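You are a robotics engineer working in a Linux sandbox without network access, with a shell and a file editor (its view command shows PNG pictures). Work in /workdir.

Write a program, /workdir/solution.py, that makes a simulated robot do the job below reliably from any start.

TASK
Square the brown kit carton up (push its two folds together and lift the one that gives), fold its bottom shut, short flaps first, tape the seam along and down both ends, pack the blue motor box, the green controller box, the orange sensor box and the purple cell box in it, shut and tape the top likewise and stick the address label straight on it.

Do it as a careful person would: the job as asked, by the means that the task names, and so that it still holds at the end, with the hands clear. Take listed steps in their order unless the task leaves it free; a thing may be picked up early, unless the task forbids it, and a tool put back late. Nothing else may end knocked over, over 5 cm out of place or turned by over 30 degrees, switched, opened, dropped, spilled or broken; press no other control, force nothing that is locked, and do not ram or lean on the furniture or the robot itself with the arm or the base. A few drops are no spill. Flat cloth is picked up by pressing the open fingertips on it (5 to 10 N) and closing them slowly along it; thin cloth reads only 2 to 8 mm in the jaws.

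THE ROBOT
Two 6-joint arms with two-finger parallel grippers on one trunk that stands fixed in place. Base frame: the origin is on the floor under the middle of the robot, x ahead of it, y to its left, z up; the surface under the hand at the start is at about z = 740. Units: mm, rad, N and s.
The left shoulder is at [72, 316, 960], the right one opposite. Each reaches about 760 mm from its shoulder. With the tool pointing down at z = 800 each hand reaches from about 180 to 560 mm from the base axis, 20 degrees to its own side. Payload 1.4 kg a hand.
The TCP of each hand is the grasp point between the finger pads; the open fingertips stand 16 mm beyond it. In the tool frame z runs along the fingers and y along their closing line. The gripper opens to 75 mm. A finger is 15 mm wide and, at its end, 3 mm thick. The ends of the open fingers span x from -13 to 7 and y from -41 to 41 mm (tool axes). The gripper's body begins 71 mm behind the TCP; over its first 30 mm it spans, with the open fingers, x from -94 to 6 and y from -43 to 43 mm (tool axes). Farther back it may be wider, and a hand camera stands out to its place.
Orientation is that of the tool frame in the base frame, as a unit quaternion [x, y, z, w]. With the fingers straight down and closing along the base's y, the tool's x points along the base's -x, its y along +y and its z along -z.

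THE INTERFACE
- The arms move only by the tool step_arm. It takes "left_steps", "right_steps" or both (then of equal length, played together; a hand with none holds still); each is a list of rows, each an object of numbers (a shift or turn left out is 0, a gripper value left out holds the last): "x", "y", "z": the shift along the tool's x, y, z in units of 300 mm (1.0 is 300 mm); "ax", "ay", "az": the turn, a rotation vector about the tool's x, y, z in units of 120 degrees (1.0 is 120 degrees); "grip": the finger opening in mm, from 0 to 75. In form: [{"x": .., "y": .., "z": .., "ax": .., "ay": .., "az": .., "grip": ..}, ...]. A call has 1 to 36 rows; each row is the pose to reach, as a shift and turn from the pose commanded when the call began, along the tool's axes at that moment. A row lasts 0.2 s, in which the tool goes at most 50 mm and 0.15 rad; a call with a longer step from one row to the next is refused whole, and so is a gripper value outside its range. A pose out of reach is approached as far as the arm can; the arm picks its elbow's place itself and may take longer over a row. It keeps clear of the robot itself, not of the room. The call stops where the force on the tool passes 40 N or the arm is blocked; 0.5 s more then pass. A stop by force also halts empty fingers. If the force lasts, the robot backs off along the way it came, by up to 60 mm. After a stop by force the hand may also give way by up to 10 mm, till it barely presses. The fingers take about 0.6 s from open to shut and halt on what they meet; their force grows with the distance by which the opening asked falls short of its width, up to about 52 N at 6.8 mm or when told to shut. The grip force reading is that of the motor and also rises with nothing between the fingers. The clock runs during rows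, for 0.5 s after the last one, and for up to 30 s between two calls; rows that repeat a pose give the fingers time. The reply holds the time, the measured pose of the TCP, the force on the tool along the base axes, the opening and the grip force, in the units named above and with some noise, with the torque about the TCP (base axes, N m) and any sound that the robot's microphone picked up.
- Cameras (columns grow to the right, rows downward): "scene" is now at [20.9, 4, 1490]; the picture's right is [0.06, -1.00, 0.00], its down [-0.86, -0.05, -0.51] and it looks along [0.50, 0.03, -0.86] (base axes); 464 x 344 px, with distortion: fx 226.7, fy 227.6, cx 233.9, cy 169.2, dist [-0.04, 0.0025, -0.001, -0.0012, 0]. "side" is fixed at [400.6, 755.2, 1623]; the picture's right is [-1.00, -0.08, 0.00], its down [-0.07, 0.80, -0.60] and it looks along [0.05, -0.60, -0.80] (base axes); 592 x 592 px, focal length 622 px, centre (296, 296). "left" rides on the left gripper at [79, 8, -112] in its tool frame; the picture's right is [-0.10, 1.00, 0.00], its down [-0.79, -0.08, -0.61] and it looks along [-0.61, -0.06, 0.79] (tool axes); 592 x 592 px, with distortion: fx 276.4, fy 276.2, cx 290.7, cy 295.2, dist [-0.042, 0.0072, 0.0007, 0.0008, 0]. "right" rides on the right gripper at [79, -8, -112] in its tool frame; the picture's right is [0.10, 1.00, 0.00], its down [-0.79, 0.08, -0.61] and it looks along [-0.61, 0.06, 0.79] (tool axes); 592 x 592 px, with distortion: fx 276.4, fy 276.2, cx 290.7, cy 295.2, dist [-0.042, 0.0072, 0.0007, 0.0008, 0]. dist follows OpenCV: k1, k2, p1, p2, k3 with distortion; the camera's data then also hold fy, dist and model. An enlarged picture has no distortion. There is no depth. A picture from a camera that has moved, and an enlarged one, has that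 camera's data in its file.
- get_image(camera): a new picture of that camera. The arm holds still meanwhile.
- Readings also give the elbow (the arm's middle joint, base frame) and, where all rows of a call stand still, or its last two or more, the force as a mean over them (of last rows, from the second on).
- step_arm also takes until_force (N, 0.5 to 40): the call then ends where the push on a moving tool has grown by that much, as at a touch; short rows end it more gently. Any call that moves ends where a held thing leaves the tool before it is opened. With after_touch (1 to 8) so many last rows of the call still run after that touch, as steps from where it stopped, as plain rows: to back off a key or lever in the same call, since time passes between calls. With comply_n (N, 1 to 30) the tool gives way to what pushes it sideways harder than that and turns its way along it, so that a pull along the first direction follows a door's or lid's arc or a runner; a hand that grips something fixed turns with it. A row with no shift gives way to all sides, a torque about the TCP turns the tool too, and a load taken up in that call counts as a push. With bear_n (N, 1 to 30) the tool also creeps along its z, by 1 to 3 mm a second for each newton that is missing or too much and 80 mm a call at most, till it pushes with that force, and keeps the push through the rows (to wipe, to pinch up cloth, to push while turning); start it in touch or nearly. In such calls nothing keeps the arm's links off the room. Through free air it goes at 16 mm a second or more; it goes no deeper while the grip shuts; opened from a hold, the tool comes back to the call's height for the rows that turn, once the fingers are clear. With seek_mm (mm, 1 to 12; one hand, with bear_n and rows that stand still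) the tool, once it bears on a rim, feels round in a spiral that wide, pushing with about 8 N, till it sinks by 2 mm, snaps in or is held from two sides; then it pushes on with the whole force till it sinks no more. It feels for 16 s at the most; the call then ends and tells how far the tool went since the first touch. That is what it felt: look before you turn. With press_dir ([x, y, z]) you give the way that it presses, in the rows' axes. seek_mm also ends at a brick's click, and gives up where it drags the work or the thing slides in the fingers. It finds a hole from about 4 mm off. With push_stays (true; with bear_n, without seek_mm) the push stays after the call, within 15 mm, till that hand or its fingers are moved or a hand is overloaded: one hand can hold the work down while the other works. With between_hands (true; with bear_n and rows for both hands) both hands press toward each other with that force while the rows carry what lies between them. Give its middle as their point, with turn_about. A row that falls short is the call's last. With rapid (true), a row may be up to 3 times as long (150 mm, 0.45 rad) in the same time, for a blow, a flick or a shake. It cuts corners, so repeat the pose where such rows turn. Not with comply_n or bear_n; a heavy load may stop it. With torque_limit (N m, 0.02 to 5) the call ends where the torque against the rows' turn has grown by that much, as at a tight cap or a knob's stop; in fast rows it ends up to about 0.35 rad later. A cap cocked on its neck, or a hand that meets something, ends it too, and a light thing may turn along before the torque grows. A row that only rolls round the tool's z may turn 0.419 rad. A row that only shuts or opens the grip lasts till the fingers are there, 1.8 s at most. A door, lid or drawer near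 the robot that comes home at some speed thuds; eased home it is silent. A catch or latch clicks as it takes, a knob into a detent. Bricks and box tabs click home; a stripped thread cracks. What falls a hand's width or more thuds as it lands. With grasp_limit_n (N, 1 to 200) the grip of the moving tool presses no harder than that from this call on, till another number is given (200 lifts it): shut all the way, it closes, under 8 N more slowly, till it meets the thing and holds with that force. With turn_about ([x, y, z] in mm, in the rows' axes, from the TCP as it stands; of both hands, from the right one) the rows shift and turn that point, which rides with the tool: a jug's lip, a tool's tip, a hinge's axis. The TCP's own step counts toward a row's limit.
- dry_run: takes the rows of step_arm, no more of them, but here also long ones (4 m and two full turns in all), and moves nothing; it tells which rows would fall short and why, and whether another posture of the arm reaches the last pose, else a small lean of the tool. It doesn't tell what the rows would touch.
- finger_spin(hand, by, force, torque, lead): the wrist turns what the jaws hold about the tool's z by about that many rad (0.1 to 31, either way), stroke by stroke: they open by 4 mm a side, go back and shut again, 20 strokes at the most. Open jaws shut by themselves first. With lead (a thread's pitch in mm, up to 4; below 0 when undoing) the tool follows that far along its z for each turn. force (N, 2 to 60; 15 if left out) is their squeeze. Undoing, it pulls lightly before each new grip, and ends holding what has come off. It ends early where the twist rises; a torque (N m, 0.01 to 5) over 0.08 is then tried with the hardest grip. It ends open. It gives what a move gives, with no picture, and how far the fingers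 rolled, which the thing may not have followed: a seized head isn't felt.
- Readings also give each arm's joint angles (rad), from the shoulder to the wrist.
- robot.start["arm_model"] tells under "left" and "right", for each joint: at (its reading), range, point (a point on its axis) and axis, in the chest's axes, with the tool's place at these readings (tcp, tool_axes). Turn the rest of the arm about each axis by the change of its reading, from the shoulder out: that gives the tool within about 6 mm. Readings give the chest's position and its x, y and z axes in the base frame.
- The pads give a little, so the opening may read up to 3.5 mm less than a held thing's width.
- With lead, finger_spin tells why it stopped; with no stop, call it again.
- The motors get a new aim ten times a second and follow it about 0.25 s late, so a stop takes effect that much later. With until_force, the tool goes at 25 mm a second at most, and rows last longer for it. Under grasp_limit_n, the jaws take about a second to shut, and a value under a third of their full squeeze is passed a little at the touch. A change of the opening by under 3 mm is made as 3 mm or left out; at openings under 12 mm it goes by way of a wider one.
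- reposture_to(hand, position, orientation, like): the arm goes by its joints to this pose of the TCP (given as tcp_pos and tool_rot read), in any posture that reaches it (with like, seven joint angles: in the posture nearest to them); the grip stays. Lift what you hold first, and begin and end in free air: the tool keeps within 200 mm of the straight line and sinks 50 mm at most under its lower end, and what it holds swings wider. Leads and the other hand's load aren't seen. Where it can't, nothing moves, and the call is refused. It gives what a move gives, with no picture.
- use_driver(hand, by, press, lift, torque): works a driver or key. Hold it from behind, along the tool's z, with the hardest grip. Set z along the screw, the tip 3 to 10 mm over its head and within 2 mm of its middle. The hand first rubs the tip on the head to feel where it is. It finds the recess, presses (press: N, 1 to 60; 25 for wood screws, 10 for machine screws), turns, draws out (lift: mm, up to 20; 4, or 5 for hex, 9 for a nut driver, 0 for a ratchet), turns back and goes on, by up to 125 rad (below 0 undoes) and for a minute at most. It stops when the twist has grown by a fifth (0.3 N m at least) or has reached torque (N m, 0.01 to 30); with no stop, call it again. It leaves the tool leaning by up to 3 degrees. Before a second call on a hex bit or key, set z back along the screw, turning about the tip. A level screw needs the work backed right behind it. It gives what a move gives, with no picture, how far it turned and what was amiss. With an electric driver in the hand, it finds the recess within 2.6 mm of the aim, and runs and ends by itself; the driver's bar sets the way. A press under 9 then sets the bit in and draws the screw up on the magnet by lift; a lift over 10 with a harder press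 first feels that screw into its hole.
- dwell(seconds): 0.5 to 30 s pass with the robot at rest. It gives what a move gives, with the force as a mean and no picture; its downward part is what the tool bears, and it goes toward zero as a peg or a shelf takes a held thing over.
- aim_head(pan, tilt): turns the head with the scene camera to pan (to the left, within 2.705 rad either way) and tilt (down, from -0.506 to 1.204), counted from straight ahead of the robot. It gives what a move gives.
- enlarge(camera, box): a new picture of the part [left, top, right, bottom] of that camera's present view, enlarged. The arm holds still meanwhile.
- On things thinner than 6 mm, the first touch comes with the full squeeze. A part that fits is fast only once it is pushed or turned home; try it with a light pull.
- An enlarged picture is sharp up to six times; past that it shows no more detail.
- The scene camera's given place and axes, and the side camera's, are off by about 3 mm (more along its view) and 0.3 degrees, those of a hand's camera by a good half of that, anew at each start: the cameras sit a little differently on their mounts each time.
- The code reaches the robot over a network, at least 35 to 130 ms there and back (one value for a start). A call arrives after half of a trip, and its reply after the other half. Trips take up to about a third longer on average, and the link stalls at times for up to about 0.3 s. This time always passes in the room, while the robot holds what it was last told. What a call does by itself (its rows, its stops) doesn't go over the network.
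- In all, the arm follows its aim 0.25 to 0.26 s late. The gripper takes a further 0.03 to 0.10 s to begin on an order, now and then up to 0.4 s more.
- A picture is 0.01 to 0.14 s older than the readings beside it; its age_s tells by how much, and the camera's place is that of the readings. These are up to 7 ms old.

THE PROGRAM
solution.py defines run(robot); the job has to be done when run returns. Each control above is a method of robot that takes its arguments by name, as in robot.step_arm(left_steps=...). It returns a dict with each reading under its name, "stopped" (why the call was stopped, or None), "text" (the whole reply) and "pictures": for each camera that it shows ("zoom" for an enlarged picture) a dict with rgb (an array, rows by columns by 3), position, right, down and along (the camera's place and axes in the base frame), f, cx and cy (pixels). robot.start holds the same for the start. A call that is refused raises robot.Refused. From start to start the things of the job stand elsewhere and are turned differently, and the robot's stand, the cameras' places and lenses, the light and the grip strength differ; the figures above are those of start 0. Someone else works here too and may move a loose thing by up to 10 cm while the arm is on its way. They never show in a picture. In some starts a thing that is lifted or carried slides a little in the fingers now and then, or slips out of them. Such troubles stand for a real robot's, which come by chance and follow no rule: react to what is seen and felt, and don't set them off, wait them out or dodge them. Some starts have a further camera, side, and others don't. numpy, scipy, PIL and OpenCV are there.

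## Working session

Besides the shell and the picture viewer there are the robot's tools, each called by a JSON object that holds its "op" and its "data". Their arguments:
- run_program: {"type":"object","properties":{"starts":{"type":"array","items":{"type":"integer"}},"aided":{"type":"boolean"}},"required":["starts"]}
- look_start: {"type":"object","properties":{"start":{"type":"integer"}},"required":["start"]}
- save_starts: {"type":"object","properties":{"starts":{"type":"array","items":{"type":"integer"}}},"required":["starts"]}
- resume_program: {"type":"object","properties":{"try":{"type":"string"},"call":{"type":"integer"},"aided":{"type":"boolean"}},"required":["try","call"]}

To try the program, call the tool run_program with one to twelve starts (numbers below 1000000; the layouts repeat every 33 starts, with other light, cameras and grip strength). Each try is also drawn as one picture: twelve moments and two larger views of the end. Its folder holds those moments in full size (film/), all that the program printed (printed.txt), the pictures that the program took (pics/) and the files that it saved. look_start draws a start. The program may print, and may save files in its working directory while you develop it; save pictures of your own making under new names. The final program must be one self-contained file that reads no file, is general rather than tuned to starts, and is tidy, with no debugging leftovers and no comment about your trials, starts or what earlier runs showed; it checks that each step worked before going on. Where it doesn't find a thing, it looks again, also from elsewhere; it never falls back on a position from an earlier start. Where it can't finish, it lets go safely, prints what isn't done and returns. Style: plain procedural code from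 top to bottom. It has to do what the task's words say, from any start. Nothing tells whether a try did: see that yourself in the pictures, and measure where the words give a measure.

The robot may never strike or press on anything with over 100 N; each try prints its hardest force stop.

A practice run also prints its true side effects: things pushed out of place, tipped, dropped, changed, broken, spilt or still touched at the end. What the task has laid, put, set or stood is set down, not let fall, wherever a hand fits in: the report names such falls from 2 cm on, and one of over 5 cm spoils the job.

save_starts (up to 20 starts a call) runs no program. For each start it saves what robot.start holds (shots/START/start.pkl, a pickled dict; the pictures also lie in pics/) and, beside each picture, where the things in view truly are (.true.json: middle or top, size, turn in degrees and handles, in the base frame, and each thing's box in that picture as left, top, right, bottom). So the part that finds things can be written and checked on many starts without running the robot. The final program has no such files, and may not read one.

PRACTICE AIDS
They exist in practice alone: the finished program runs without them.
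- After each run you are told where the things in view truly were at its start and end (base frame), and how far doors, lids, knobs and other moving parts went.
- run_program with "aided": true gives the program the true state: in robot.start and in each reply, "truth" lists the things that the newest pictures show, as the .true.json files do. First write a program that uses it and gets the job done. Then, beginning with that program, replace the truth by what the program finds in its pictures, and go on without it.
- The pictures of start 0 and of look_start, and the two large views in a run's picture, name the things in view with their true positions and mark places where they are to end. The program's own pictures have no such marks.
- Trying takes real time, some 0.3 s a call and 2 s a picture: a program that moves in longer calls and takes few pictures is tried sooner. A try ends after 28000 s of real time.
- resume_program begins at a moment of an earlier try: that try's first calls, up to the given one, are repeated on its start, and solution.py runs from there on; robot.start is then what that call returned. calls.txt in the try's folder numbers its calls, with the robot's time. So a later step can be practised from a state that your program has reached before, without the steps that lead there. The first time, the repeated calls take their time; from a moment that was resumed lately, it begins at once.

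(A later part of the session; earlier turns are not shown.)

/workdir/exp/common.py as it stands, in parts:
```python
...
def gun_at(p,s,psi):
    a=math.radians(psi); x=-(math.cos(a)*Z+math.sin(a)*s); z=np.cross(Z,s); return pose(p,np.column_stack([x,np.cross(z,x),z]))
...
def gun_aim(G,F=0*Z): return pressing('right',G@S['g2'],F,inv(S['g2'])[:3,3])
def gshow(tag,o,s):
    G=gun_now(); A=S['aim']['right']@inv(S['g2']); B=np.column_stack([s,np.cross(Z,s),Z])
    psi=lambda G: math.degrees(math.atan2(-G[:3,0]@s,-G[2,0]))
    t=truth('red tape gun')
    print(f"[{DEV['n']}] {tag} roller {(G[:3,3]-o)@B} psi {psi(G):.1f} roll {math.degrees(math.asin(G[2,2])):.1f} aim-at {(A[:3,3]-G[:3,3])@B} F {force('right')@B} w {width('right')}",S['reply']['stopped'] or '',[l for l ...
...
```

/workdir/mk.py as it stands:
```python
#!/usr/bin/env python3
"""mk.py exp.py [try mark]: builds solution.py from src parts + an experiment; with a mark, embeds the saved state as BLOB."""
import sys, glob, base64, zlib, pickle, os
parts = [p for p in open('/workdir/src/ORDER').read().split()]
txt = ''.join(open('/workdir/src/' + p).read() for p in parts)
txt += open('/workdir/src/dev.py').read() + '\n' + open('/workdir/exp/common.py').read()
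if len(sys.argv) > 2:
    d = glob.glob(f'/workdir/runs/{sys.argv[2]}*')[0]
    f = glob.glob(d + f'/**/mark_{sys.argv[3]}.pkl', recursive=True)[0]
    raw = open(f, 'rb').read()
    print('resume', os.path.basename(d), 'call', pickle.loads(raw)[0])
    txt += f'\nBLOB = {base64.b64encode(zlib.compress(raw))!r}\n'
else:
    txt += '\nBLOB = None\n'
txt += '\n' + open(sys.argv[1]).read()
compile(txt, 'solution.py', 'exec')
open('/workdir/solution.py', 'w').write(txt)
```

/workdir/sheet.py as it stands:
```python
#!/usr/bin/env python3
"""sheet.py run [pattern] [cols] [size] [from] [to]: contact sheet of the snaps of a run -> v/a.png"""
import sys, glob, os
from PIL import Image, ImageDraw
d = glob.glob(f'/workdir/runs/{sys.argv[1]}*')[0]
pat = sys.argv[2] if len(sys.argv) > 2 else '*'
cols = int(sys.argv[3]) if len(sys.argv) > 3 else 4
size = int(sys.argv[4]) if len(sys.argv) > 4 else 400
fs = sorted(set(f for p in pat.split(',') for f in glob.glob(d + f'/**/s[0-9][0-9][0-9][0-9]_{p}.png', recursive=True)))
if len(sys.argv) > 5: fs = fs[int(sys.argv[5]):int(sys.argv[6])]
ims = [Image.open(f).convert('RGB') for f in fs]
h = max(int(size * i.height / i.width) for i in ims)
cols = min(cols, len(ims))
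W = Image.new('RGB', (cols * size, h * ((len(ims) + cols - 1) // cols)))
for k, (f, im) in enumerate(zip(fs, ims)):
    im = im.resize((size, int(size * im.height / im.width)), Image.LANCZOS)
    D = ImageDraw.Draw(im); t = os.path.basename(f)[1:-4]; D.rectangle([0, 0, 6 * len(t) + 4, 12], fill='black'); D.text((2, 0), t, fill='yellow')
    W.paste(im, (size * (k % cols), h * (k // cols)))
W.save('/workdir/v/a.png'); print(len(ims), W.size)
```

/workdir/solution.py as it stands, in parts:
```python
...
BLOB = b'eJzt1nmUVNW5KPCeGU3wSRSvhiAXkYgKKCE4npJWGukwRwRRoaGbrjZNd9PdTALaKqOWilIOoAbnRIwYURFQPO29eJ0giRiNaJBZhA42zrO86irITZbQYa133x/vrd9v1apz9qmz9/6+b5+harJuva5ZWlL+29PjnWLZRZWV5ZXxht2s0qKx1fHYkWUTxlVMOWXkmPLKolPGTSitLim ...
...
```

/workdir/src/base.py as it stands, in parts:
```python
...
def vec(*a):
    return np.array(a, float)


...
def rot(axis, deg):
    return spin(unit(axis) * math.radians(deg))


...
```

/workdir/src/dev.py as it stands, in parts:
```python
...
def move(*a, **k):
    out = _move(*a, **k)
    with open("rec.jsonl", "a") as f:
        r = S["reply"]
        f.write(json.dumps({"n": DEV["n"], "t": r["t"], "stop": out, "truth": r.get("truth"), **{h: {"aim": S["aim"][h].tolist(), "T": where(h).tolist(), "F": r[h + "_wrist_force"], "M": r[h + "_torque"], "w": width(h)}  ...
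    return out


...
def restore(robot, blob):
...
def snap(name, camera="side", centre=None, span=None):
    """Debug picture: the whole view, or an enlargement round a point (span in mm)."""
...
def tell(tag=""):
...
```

View /workdir/v/a.png

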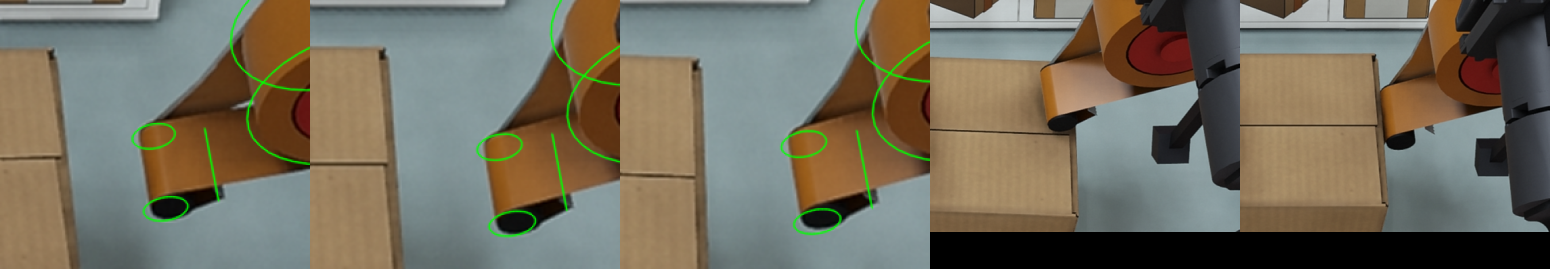

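```bash
cd /workdir; cat > exp/t6.py <<'E'
def run(robot):
    restore(robot,BLOB); s=rot(Z,87)@X; w=np.cross(s,Z); f=vec(428.5,6,920)+113.5*s
    def G(d,h,psi): return gun_at(f+d*s+h*Z,s,psi)
    def go1(n,*a,pic=True):
        move({'right':[gun_aim(g,F) for g,F in a]},speed=50,turn=0.5); gshow(n,f,s)
        if pic: snap(n,'side',f,240); snap(n,'left'); tell()
    go1('edge',(G(-5,12,10),.5*s-6*Z),pic=False)
    go1('free',(G(-3,14,15),0*s),(G(28,12,20),0*s),(G(32,-12,25),0*s),pic=False)
    go1('wall',(G(12,-12,25),0*s),(G(12,-12,25),-5*s))
    go1('down',(G(12,-35,25),-5*s-.5*Z))
    go1('down2',(G(12,-55,25),-5*s-.5*Z))
    go1('tilt',(G(18,-55,5),-5*s))
    go1('off',(G(50,-50,5),0*s),(G(50,20,5),0*s))
E
./mk.py exp/t6.py 065 top; ./dry.py
```

```text
resume 065_start45 call 208
dry ok, t 14
```

{"op": "resume_program", "data": {"try": "065_start45", "call": 208, "aided": true}}

```text
start 45: the program ran to its end; ended at 267 s after 17 calls; force stops 0; side effects: kit carton back bottom is still touched; camp gun is still touched; picture: runs/067_start45/film.png
truly, at the start (base frame, mm): brown kit carton middle [479.0, 34.0, 742.0], turned -90.0 degrees; blue motor box middle [431.0, 501.0, 762.0], turned -42.0 degrees; brown kit carton inside top [435.0, 34.0, 818.0], turned -90.0 degrees; green controller box middle [499.0, 429.0, 759.0], turned -49.0 degrees; orange sensor box middle [354.0, 425.0, 760.0], turned -51.0 degrees; purple cell box middle [424.0, 353.0, 759.0], turned -40.0 degrees; address label middle [529.0, -450.0, 815.0], turned -90.0 degrees; red tape gun middle [476.0, -295.0, 769.0], turned 0.0 degrees; label feeder middle [555.0, -450.0, 777.0], turned -90.0 degrees; brown kit carton right bottom flap middle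 [394.0, -151.0, 744.0], turned to -0.0 degrees (shut 90.0, open 0.0); order board middle [425.0, 425.0, 744.0], turned -45.0 degrees; brown kit carton back bottom flap middle [390.0, -116.0, 751.0], turned to 0.0 degrees (shut 90.0, open 0.0); brown kit carton right wall middle [479.0, -151.0, 744.0], turned to 2.0 degrees (shut 90.0, open 0.0); brown kit carton back wall middle [479.0, -116.0, 751.0], turned to 178.0 degrees (shut 90.0, open 0.0); brown kit carton back top flap middle [568.0, -116.0, 751.0], turned to 0.0 degrees (shut 90.0, open 0.0)
truly, at the end (base frame, mm): brown kit carton middle [352.0, 10.0, 866.0], turned -93.0 degrees; blue motor box middle [431.0, 501.0, 762.0], turned -42.0 degrees; brown kit carton inside top [428.0, 6.0, 911.0], turned -93.0 degrees; green controller box middle [499.0, 429.0, 759.0], turned -49.0 degrees; orange sensor box middle [354.0, 425.0, 760.0], turned -51.0 degrees; purple cell box middle [424.0, 353.0, 759.0], turned -40.0 degrees; address label middle [529.0, -450.0, 815.0], turned -90.0 degrees; brown kit carton left bottom flap middle [432.0, 80.0, 905.0], turned to 101.9 degrees (shut 90.0, open 0.0); red tape gun middle [434.0, 127.0, 1102.0], turned -43.0 degrees; brown kit carton left wall middle [434.0, 117.0, 866.0], turned to 89.7 degrees (shut 90.0, open 0.0); brown kit carton back bottom flap middle [467.0, 4.0, 916.0], turned to 91.0 degrees (shut 90.0, open 0.0); brown kit carton back wall middle [505.0, 2.0, 866.0], turned to 90.3 degrees (shut 90.0, open 0.0); brown kit carton front bottom flap middle [390.0, 8.0, 916.0], turned to 91.1 degrees (shut 90.0, open 0.0); brown kit carton left top flap middle [434.0, 117.0, 782.0], turned to 1.2 degrees (shut 90.0, open 0.0); brown kit carton right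 bottom flap middle [425.0, -69.0, 906.0], turned to 100.8 degrees (shut 90.0, open 0.0); brown kit carton front top flap middle [354.0, 9.0, 778.0], turned to 3.0 degrees (shut 90.0, open 0.0)
truly, parts that move: brown kit carton right bottom flap turns from 90 (shut) to 0 (open) degrees: -0 at the start, -0 to 100.8 on the way, 100.8 at the end; brown kit carton back bottom flap turns from 90 (shut) to 0 (open) degrees: 0 at the start, 0 to 91 on the way, 91 at the end; brown kit carton right wall turns from 90 (shut) to 0 (open) degrees: 2 at the start, 2 to 89.7 on the way, 89.7 at the end; brown kit carton back wall turns from 90 (shut) to 0 (open) degrees: 178 at the start, 90.3 to 178 on the way, 90.3 at the end; brown kit carton back top flap turns from 90 (shut) to 0 (open) degrees: 0 at the start, 0 to 1 on the way, 0.8 at the end; brown kit carton left bottom flap turns from 90 (shut) to 0 (open) degrees: 100.4 at the start, 99.5 to 101.9 on the way, 101.9 at the end; brown kit carton left wall turns from 90 (shut) to 0 (open) degrees: 88.4 at the start, 88.4 to 89.7 on the way, 89.7 at the end; brown kit carton front bottom flap turns from 90 (shut) to 0 (open) degrees: 90.7 at the start, 90.7 to 91.1 on the way, 91.1 at the end
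```

```bash
cd /workdir; cat runs/067_start45/out.txt; ./sheet.py 067 '*' 4 380
```

```text
[209] edge roller [-7.1 -0.4 10.4] psi 9.5 roll 0.3 aim-at [-14.5  12.5 -39.6] F [-4.7  2.   0. ] w 21.9  ['heard: rip']
[210] free roller [ 6.1 -1.8 22.1] psi 15.2 roll -0.5 aim-at [0. 0. 0.] F [ 2.6 -0.6 -4.4] w 21.9  []
[211] wall roller [15.1 -7.4 40.2] psi 14.6 roll -2.6 aim-at [0. 0. 0.] F [-6.3  2.4 -5.8] w 21.9  []
[213]  carton ([352.0, 10.0, 866.0], -93.0, 90) bbf=91.0 bw=90.3 fbf=90.9 ftf=3.0 lbf=99.9 ltf=1.2 lw=89.7 rbf=100.7
[214] down roller [  5.4 -10.3  50.1] psi 17.0 roll -3.6 aim-at [0. 0. 0.] F [-1.6  0.7 -4.1] w 21.9  []
[216]  carton ([352.0, 10.0, 866.0], -93.0, 90) bbf=91.0 bw=90.3 fbf=90.9 ftf=3.0 lbf=99.8 ltf=1.2 lw=89.7 rbf=100.7
[217] down2 roller [ -0.  -13.6  54. ] psi 18.5 roll -4.6 aim-at [0. 0. 0.] F [-4.6  0.9 -4.2] w 21.9  []
[219]  carton ([352.0, 10.0, 866.0], -93.0, 90) bbf=91.0 bw=90.3 fbf=90.9 ftf=3.0 lbf=99.8 ltf=1.2 lw=89.7 rbf=100.6
[220] tilt roller [ -8.5 -27.1  16. ] psi 6.3 roll -5.4 aim-at [-48.1  34.1 -93.6] F [2.9 0.7 6.2] w 21.9  ['heard: rip']
[222]  carton ([352.0, 10.0, 866.0], -93.0, 90) bbf=91.0 bw=90.3 fbf=90.9 ftf=2.9 lbf=99.8 ltf=1.2 lw=89.7 rbf=100.6
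[223] off roller [57.  -8.1 38.2] psi 2.8 roll -2.1 aim-at [ -7.    8.1 -18.3] F [-1.4  0.5 -5.4] w 21.9  ['heard: snap']
[225]  carton ([352.0, 10.0, 866.0], -93.0, 90) bbf=91.0 bw=90.3 fbf=91.1 ftf=3.0 lbf=101.9 ltf=1.2 lw=89.7 rbf=100.8
10 (1520, 1140)
```

View /workdir/v/a.png

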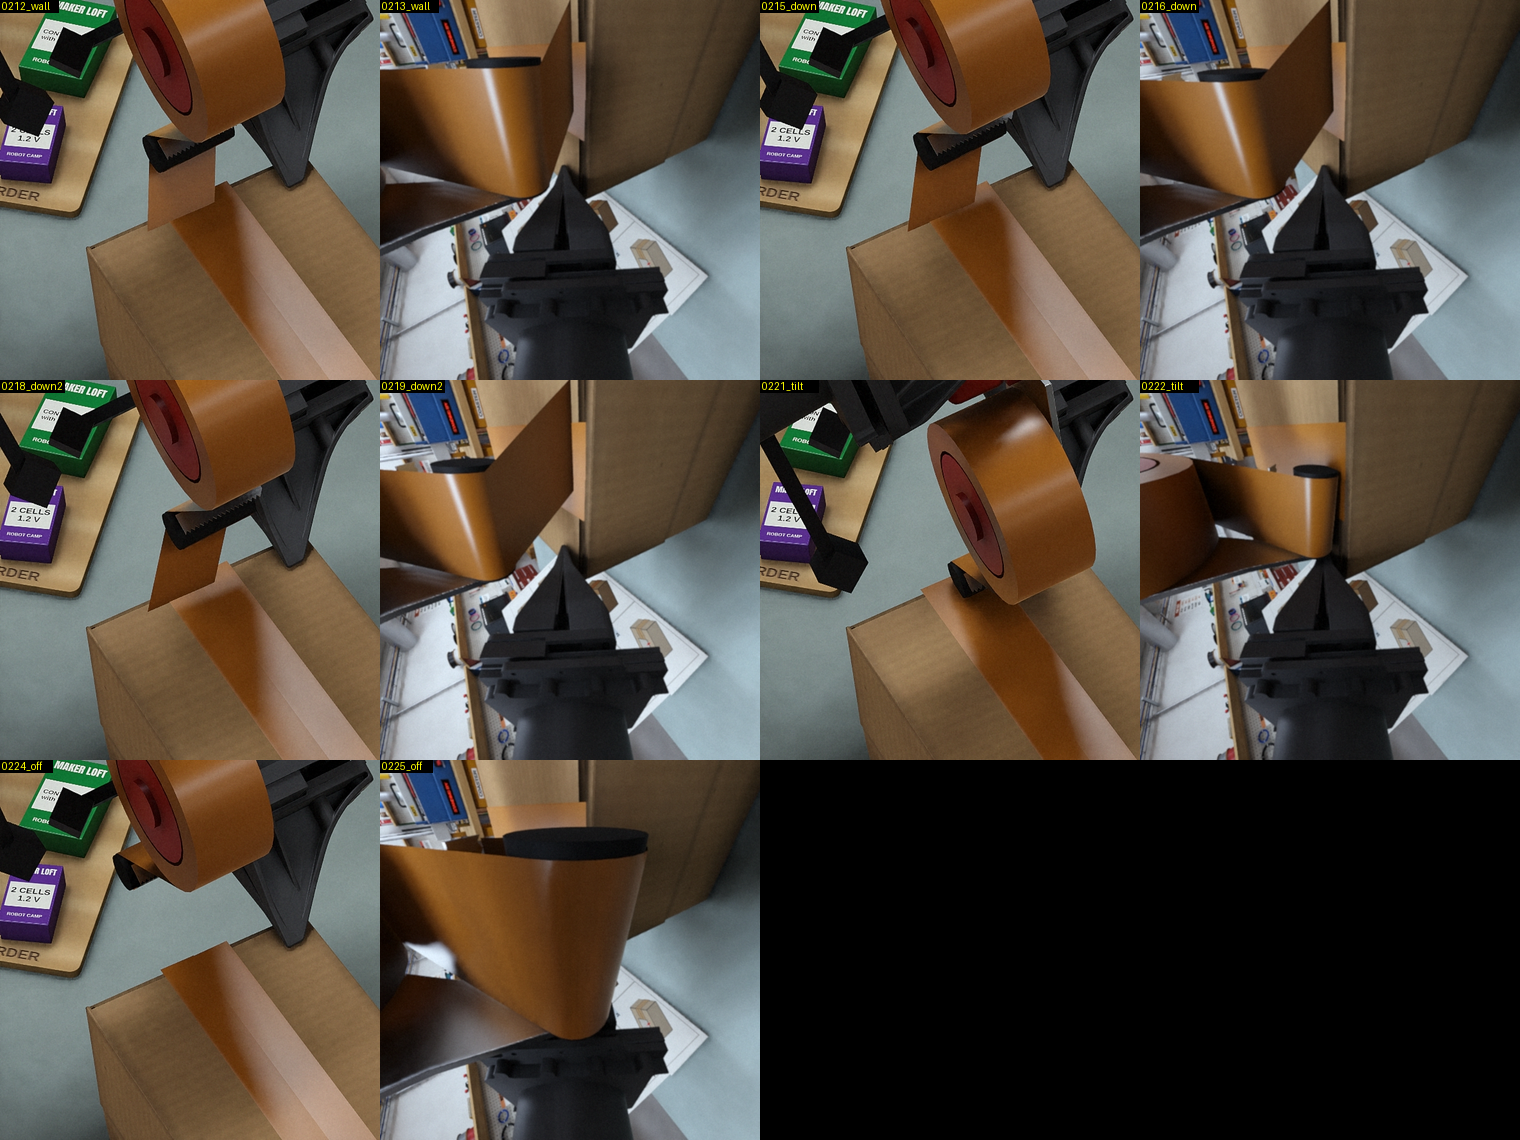

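```bash
cd /workdir; grep -E "^#(210|211|214) " runs/067_start45/log.txt | cut -c1-900; grep -l "as far as" runs/0[56]*/log.txt
```

```text
#210 step_arm {'right_steps': 14} real 291.9 stopped=None | t: 252.5 | left_tcp_pos: [489.6, 98.0, 920.2] | left_tool_rot: [0.019, 0.874, -0.485, 0.036] | left_wrist_force: [0.6, 0.6, 11.2] | left_torque: [-0.11, 0.0, -0.03] | left_width: 0.0 | left_finger_force: 39.2 | left_joint angles: [0.129, 0.778, 0.0, 1.297, 0.782, 0.579, 0.241] | right_tcp_pos: [454.0, 138.4, 1136.2] | right_tool_rot: [-0.101, 0.658, -0.131, 0.735] | right_wrist_force: [0.7, 2.6, -4.4] | right_torque: [0.2, -0.03, -0.02] | right_width: 21.9 | right_finger_force: 53.3 | right_joint angles: [1.114, 0.682, 0.0, 1.232, -0.609, 2.693, -0.569] | right hand out of reach, approached as far as the arm can: row 7 (row 7: the arm would meet the other arm; short by 6.0 mm and 0.017 rad) | right joints allow a turn about the tool's z of: [1.396, 0.0]
#211 step_arm {'right_steps': 10} real 299.4 stopped=None | t: 253.5 | left_tcp_pos: [489.6, 98.0, 920.2] | left_tool_rot: [0.019, 0.873, -0.486, 0.036] | left_wrist_force: [1.8, 0.5, 11.8] | left_torque: [-0.09, -0.01, -0.02] | left_width: 0.0 | left_finger_force: 38.6 | left_joint angles: [0.129, 0.778, 0.0, 1.297, 0.782, 0.579, 0.241] | right_tcp_pos: [452.6, 145.8, 1154.6] | right_tool_rot: [-0.1, 0.644, -0.125, 0.748] | right_wrist_force: [-2.7, -6.2, -5.8] | right_torque: [0.17, -0.05, -0.07] | right_width: 21.9 | right_finger_force: 53.2 | right_joint angles: [1.122, 0.705, 0.0, 1.166, -0.646, 2.683, -0.632] | right hand out of reach, approached as far as the arm can: row 2 (row 2: the arm would meet the other arm; short by 4.0 mm and 0.017 rad) | right joints allow a turn about the tool's z of: [1.222, 0.0]
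#214 step_arm {'right_steps': 11} real 317.2 stopped=None | t: 255.7 | left_tcp_pos: [489.5, 98.0, 920.2] | left_tool_rot: [0.019, 0.873, -0.486, 0.036] | left_wrist_force: [1.1, -0.7, 11.2] | left_torque: [-0.15, 0.05, 0.03] | left_width: 0.0 | left_finger_force: 38.9 | left_joint angles: [0.129, 0.778, 0.0, 1.297, 0.782, 0.579, 0.241] | right_tcp_pos: [452.2, 144.7, 1163.8] | right_tool_rot: [-0.111, 0.636, -0.144, 0.75] | right_wrist_force: [-0.8, -1.6, -4.1] | right_torque: [0.2, 0.05, 0.13] | right_width: 21.9 | right_finger_force: 52.6 | right_joint angles: [1.124, 0.716, 0.0, 1.138, -0.667, 2.684, -0.712] | right hand out of reach, approached as far as the arm can: row 4 (row 4: the arm would meet the other arm; short by 12.0 mm and 0.052 rad) | right joints allow a turn about the tool's z of: [1.222, 0.0]
runs/064_start45/log.txt
runs/067_start45/log.txt
```

```bash
cd /workdir; ls; wc -l src/*.py; cat src/base.py
```

```text
a1.py
a10.py
a11.py
a12.py
a13.py
a14.py
a15.py
a16.py
a17.py
a2.py
a3.py
a4.py
a5.py
a6.py
a7.py
a8.py
a9.py
b1.py
b2.py
dry.py
exp
lib.py
mk.py
pics
runs
sheet.py
shots
solution.py
src
start0
tab.py
tm.py
v
  302 src/base.py
  122 src/cal.py
   79 src/carton.py
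   40 src/clear.py
  133 src/dev.py
  100 src/flaps.py
  201 src/see.py
   97 src/square.py
   53 src/turn.py
 1127 total
import itertools
import math
import numpy as np
import cv2
from scipy.spatial.transform import Rotation

HANDS = ("left", "right")
SIDE = {"left": 1.0, "right": -1.0}
TABLE = 740.0
X, Y, Z = np.eye(3)
S = {}


class Trouble(Exception):
    """A step that cannot be finished."""


# ---------------------------------------------------------------- geometry

def vec(*a):
    return np.array(a, float)


def unit(v):
    v = np.asarray(v, float)
    return v / np.linalg.norm(v)


def spin(w):
    """The rotation by a rotation vector in rad."""
    return cv2.Rodrigues(np.asarray(w, float))[0]


def rot(axis, deg):
    return spin(unit(axis) * math.radians(deg))


def rotvec(R):
    return Rotation.from_matrix(R).as_rotvec()


def pose(p, R=np.eye(3)):
    T = np.eye(4)
    T[:3, :3] = R
    T[:3, 3] = p
    return T


def inv(T):
    return pose(-T[:3, :3].T @ T[:3, 3], T[:3, :3].T)


def at(T, p):
    return np.asarray(p, float) @ T[:3, :3].T + T[:3, 3]


def nudge(x):
    """A small change of pose from three shifts in mm and three turns in degrees."""
    return pose(x[:3], spin(np.radians(x[3:6])))


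def shifted(T, d):
    return pose(T[:3, 3] + np.asarray(d, float), T[:3, :3])


def turned(T, point, axis, deg):
    R = rot(axis, deg)
    return pose(point + R @ (T[:3, 3] - point), R @ T[:3, :3])


def tool_axes(z, x):
    """Tool orientation with the fingers along z and the hand camera toward x."""
    z = unit(z)
    y = unit(np.cross(z, x))
    return np.column_stack([np.cross(y, z), y, z])


def blend(A, B, t):
    w = rotvec(A[:3, :3].T @ B[:3, :3])
    return pose(A[:3, 3] + t * (B[:3, 3] - A[:3, 3]), A[:3, :3] @ spin(w * t))


def gap(A, B):
    return np.linalg.norm(A[:3, 3] - B[:3, 3]), np.linalg.norm(rotvec(A[:3, :3].T @ B[:3, :3]))


# ---------------------------------------------------------------- kinematics

LOW = vec(-2.583, -1.536, 0.035, -1.536, 0.035, -2.059)
HIGH = vec(3.019, 2.059, 3.054, 1.536, 3.107, 2.059)
WRIST = vec(-44.0, 0.0, -166.3)
UPPER, FORE, FORE_BEND, NECK = 264.0, math.hypot(60, 245), math.atan2(60, 245), 74.0
TIP = vec(-3.0, 0.0, 16.0)
STIFF = vec(80, 80, 80, 10, 11, 10)
FLEX = np.radians([0.06, 0.06, 0.06, 0.5, 0.5, 0.5])


def chain(hand, q):
    """Points and axes of the six joints, and the tool pose, for joint angles q."""
    s = SIDE[hand]
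    points = np.array([[60, 0, 919], [80, 0, 960], [80, 0, 1224], [20, 0, 1469], [20, 0, 1543], [20, 0, 1543.0]])
    points[:, 1] = 300 * s
    axes = np.array([-s * Z, Y, Y, Y, -s * X, Y])
    T = pose([64, 133.7 * s, 1543], np.column_stack([X, s * Z, -s * Y]))
    for i in range(5, -1, -1):
        R = spin(axes[i] * q[i])
        points[i + 1:] = (points[i + 1:] - points[i]) @ R.T + points[i]
        axes[i + 1:] = axes[i + 1:] @ R.T
        T = pose(R @ (T[:3, 3] - points[i]) + points[i], R @ T[:3, :3])
    return points, axes, T


def joints_for(hand, T):
    """Joint angles for a tool pose and their least distance from a limit in rad (below 0: out of reach)."""
    s = SIDE[hand]
    w = at(T, WRIST) - vec(60, 300 * s, 960)
    swing = math.atan2(w[1], w[0])
    c, n = math.cos(swing), math.sin(swing)
    R = np.array([[c, n, 0], [-n, c, 0], [0, 0, 1]]) @ T[:3, :3]
    z = R[:, 2]
    q5 = math.acos(max(-1, min(1, -s * z[1])))
    pitch = math.atan2(z[0], z[2])
    if pitch < -1.0:
        pitch += 2 * math.pi
    out = math.hypot(w[0], w[1]) - 20 - NECK * math.sin(pitch)
    up = w[2] - NECK * math.cos(pitch)
    d = math.hypot(out, up)
    bend = math.acos(max(-1, min(1, (d * d - UPPER ** 2 - FORE ** 2) / (2 * UPPER * FORE))))
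    q2 = math.atan2(out, up) - math.atan2(FORE * math.sin(bend), UPPER + FORE * math.cos(bend))
    q3 = bend + FORE_BEND
    ref = vec(math.cos(pitch), 0, -math.sin(pitch))
    q6 = math.atan2(-s * np.cross(ref, R[:, 0]) @ z, ref @ R[:, 0])
    q = vec(-s * swing, q2, q3, pitch - q2 - q3, q5, q6)
    margin = min((q - LOW).min(), (HIGH - q).min(), (UPPER + FORE - d) / 150)
    return q, margin


def weight_torque(hand, q):
    """What the arm's own weight does to each joint, in N m."""
    points, axes, T = chain(hand, q)
    centres = np.vstack([points[1], (points[1:4] + points[2:5]) / 2, points[4], at(T, [-27, 0, -101])])
    weights = vec(0, 13.7, 9.8, 4.4, 3.9, 7.2)
    total = np.cumsum(weights[::-1])[::-1]
    levers = np.cumsum((centres * weights[:, None])[::-1], 0)[::-1] - total[:, None] * points
    return (axes[:, 1] * levers[:, 0] - axes[:, 0] * levers[:, 1]) / 1000


def true_pose(hand, q, error=None):
    """Where the tool truly is at motor angles q; error holds the joints' zero errors and the arm's base error."""
    error = S["error"][hand] if error is None else error
    base = pose([60, 300 * SIDE[hand], 920])
    T = chain(hand, q + np.radians(error[:6]) + FLEX * weight_torque(hand, q))[2]
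    return base @ nudge(error[6:12]) @ inv(base) @ T


def motor_joints(hand, T):
    """Motor angles that put the tool truly at T, and their least distance from a limit."""
    error = S["error"][hand]
    base = pose([60, 300 * SIDE[hand], 920])
    q, margin = joints_for(hand, base @ inv(nudge(error[6:12])) @ inv(base) @ T)
    q = q - np.radians(error[:6]) - FLEX * weight_torque(hand, q)
    straight = 1 - math.cos(max(0.0, q[2] - FORE_BEND) / 2)
    return q, min(margin, (q - LOW).min(), (HIGH - q).min(), straight * 3.4)


def reach_margin(hand, poses):
    return min(motor_joints(hand, T)[1] for T in poses)


def joint_path(hand, A, B):
    """Poses from A to B along which the joints turn evenly."""
    a, b = motor_joints(hand, A)[0], motor_joints(hand, B)[0]
    n = max(1, math.ceil(np.abs(b - a).max() / 0.3))
    return [true_pose(hand, a + (b - a) * i / n) for i in range(1, n)] + [B]


def tip_pose(point, R, tip=TIP):
    return pose(np.asarray(point, float) - R @ tip, R)


def give(hand, q, push, point):
    """How far each joint has to be wound up for the tool to exert push (N) at one of its points."""
    points, axes, T = chain(hand, q)
    return (axes * np.cross(at(T, point) - points, np.asarray(push, float))).sum(1) / 1000 * (1 / STIFF + FLEX)


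def pressing(hand, T, push, point=TIP):
    """The pose to command so that the soft arm rests at T while it exerts push (N) at a point of the tool."""
    q = motor_joints(hand, T)[0]
    return true_pose(hand, q + give(hand, q, push, point))


def carrying(hand, q):
    """Motor angles that make up for the weight of what the hand holds."""
    weight, point = S["load"].get(hand, (0.0, TIP))
    return q + give(hand, q, weight * Z, point) if weight else q


# ---------------------------------------------------------------- moving

def begin(robot):
    S["robot"] = robot
    S["reply"] = robot.start
    S["error"] = {h: np.zeros(12) for h in HANDS}
    S["load"] = {}
    S["sent"] = {h: read_pose(h) for h in HANDS}
    S["aim"] = {h: where(h) for h in HANDS}


def read_pose(hand):
    r = S["reply"]
    return pose(r[hand + "_tcp_pos"], Rotation.from_quat(r[hand + "_tool_rot"]).as_matrix())


def under_load(hand, q):
    """Motor angles q with the give of the links under what the hand is pressing on."""
    return q - FLEX * STIFF * (joints_for(hand, S["sent"][hand])[0] - q)


def where(hand):
    return true_pose(hand, under_load(hand, joints_for(hand, read_pose(hand))[0]))


def force(hand):
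    return np.array(S["reply"][hand + "_wrist_force"], float)


def width(hand):
    return S["reply"][hand + "_width"]


def call(name, **args):
    r = getattr(S["robot"], name)(**args)
    if "left_tcp_pos" in r:
        S["reply"] = r
    return r


def row_for(start, T, grip):
    D = inv(start) @ T
    row = dict(zip(("x", "y", "z"), map(float, D[:3, 3] / 300)))
    row.update(zip(("ax", "ay", "az"), map(float, rotvec(D[:3, :3]) / math.radians(120))))
    if grip is not None:
        row["grip"] = float(grip)
    return row


def move(paths, speed=200.0, turn=0.68, grips=None, hold=0, **options):
    """Takes the hands through their lists of poses together; tells why it stopped early, or None."""
    paths = {h: ([p] if isinstance(p, np.ndarray) and p.ndim == 2 else list(p)) for h, p in paths.items()}
    grips = grips or {}
    for h in grips:
        paths.setdefault(h, [S["aim"][h]])
    last = {h: S["aim"][h] for h in paths}
    aims = []
    for k in range(max(len(p) for p in paths.values())):
        goal = {h: p[min(k, len(p) - 1)] for h, p in paths.items()}
        gaps = [gap(last[h], goal[h]) for h in paths]
        n = max(1, math.ceil(max(max(d / speed, a / turn) for d, a in gaps) / 0.2 - 1e-6))
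        aims += [{h: blend(last[h], goal[h], (i + 1) / n) for h in paths} for i in range(n)]
        last = goal
    aims += [last] * hold
    if speed > 225 or turn > 0.7:
        options["rapid"] = True
    rows = []
    for aim in aims:
        solved = {h: motor_joints(h, T) for h, T in aim.items()}
        for h, (q, margin) in solved.items():
            if margin < 0:
                raise Trouble(f"the {h} hand can't reach {aim[h][:3, 3].round()} with joints {np.degrees(q).round()}")
        rows.append({h: chain(h, carrying(h, q))[2] for h, (q, margin) in solved.items()})
    first = 0
    while first < len(rows):
        end = first + 1
        while end < min(len(rows), first + 36) and all(gap(S["sent"][h], T)[1] < 2.0 for h, T in rows[end].items()):
            end += 1
        steps = {h + "_steps": [row_for(S["sent"][h], row[h], grips.get(h)) for row in rows[first:end]] for h in paths}
        reply = call("step_arm", **steps, **options)
        if reply["stopped"] or "as far as the arm can" in reply["text"]:
            for h in paths:
                S["sent"][h] = read_pose(h)
                S["aim"][h] = where(h)
            return reply["stopped"] or "out of reach"
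        S["sent"].update(rows[end - 1])
        S["aim"].update(aims[end - 1])
        first = end
    return None


def travel(goals, **options):
    """A quick move through free air, by the joints."""
    return move({h: joint_path(h, S["aim"][h], T) for h, T in goals.items()}, speed=350, turn=1.2, **options)


def settle(goals, within=1.5, tries=2):
    """Makes up for the joints' friction till the fingertips are at their goals."""
    for _ in range(tries):
        off = {h: at(T, TIP) - at(where(h), TIP) for h, T in goals.items()}
        paths = {h: shifted(S["aim"][h], d * min(1.0, 8 / np.linalg.norm(d))) for h, d in off.items() if np.linalg.norm(d) > within}
        if not paths:
            return
        move(paths)
```

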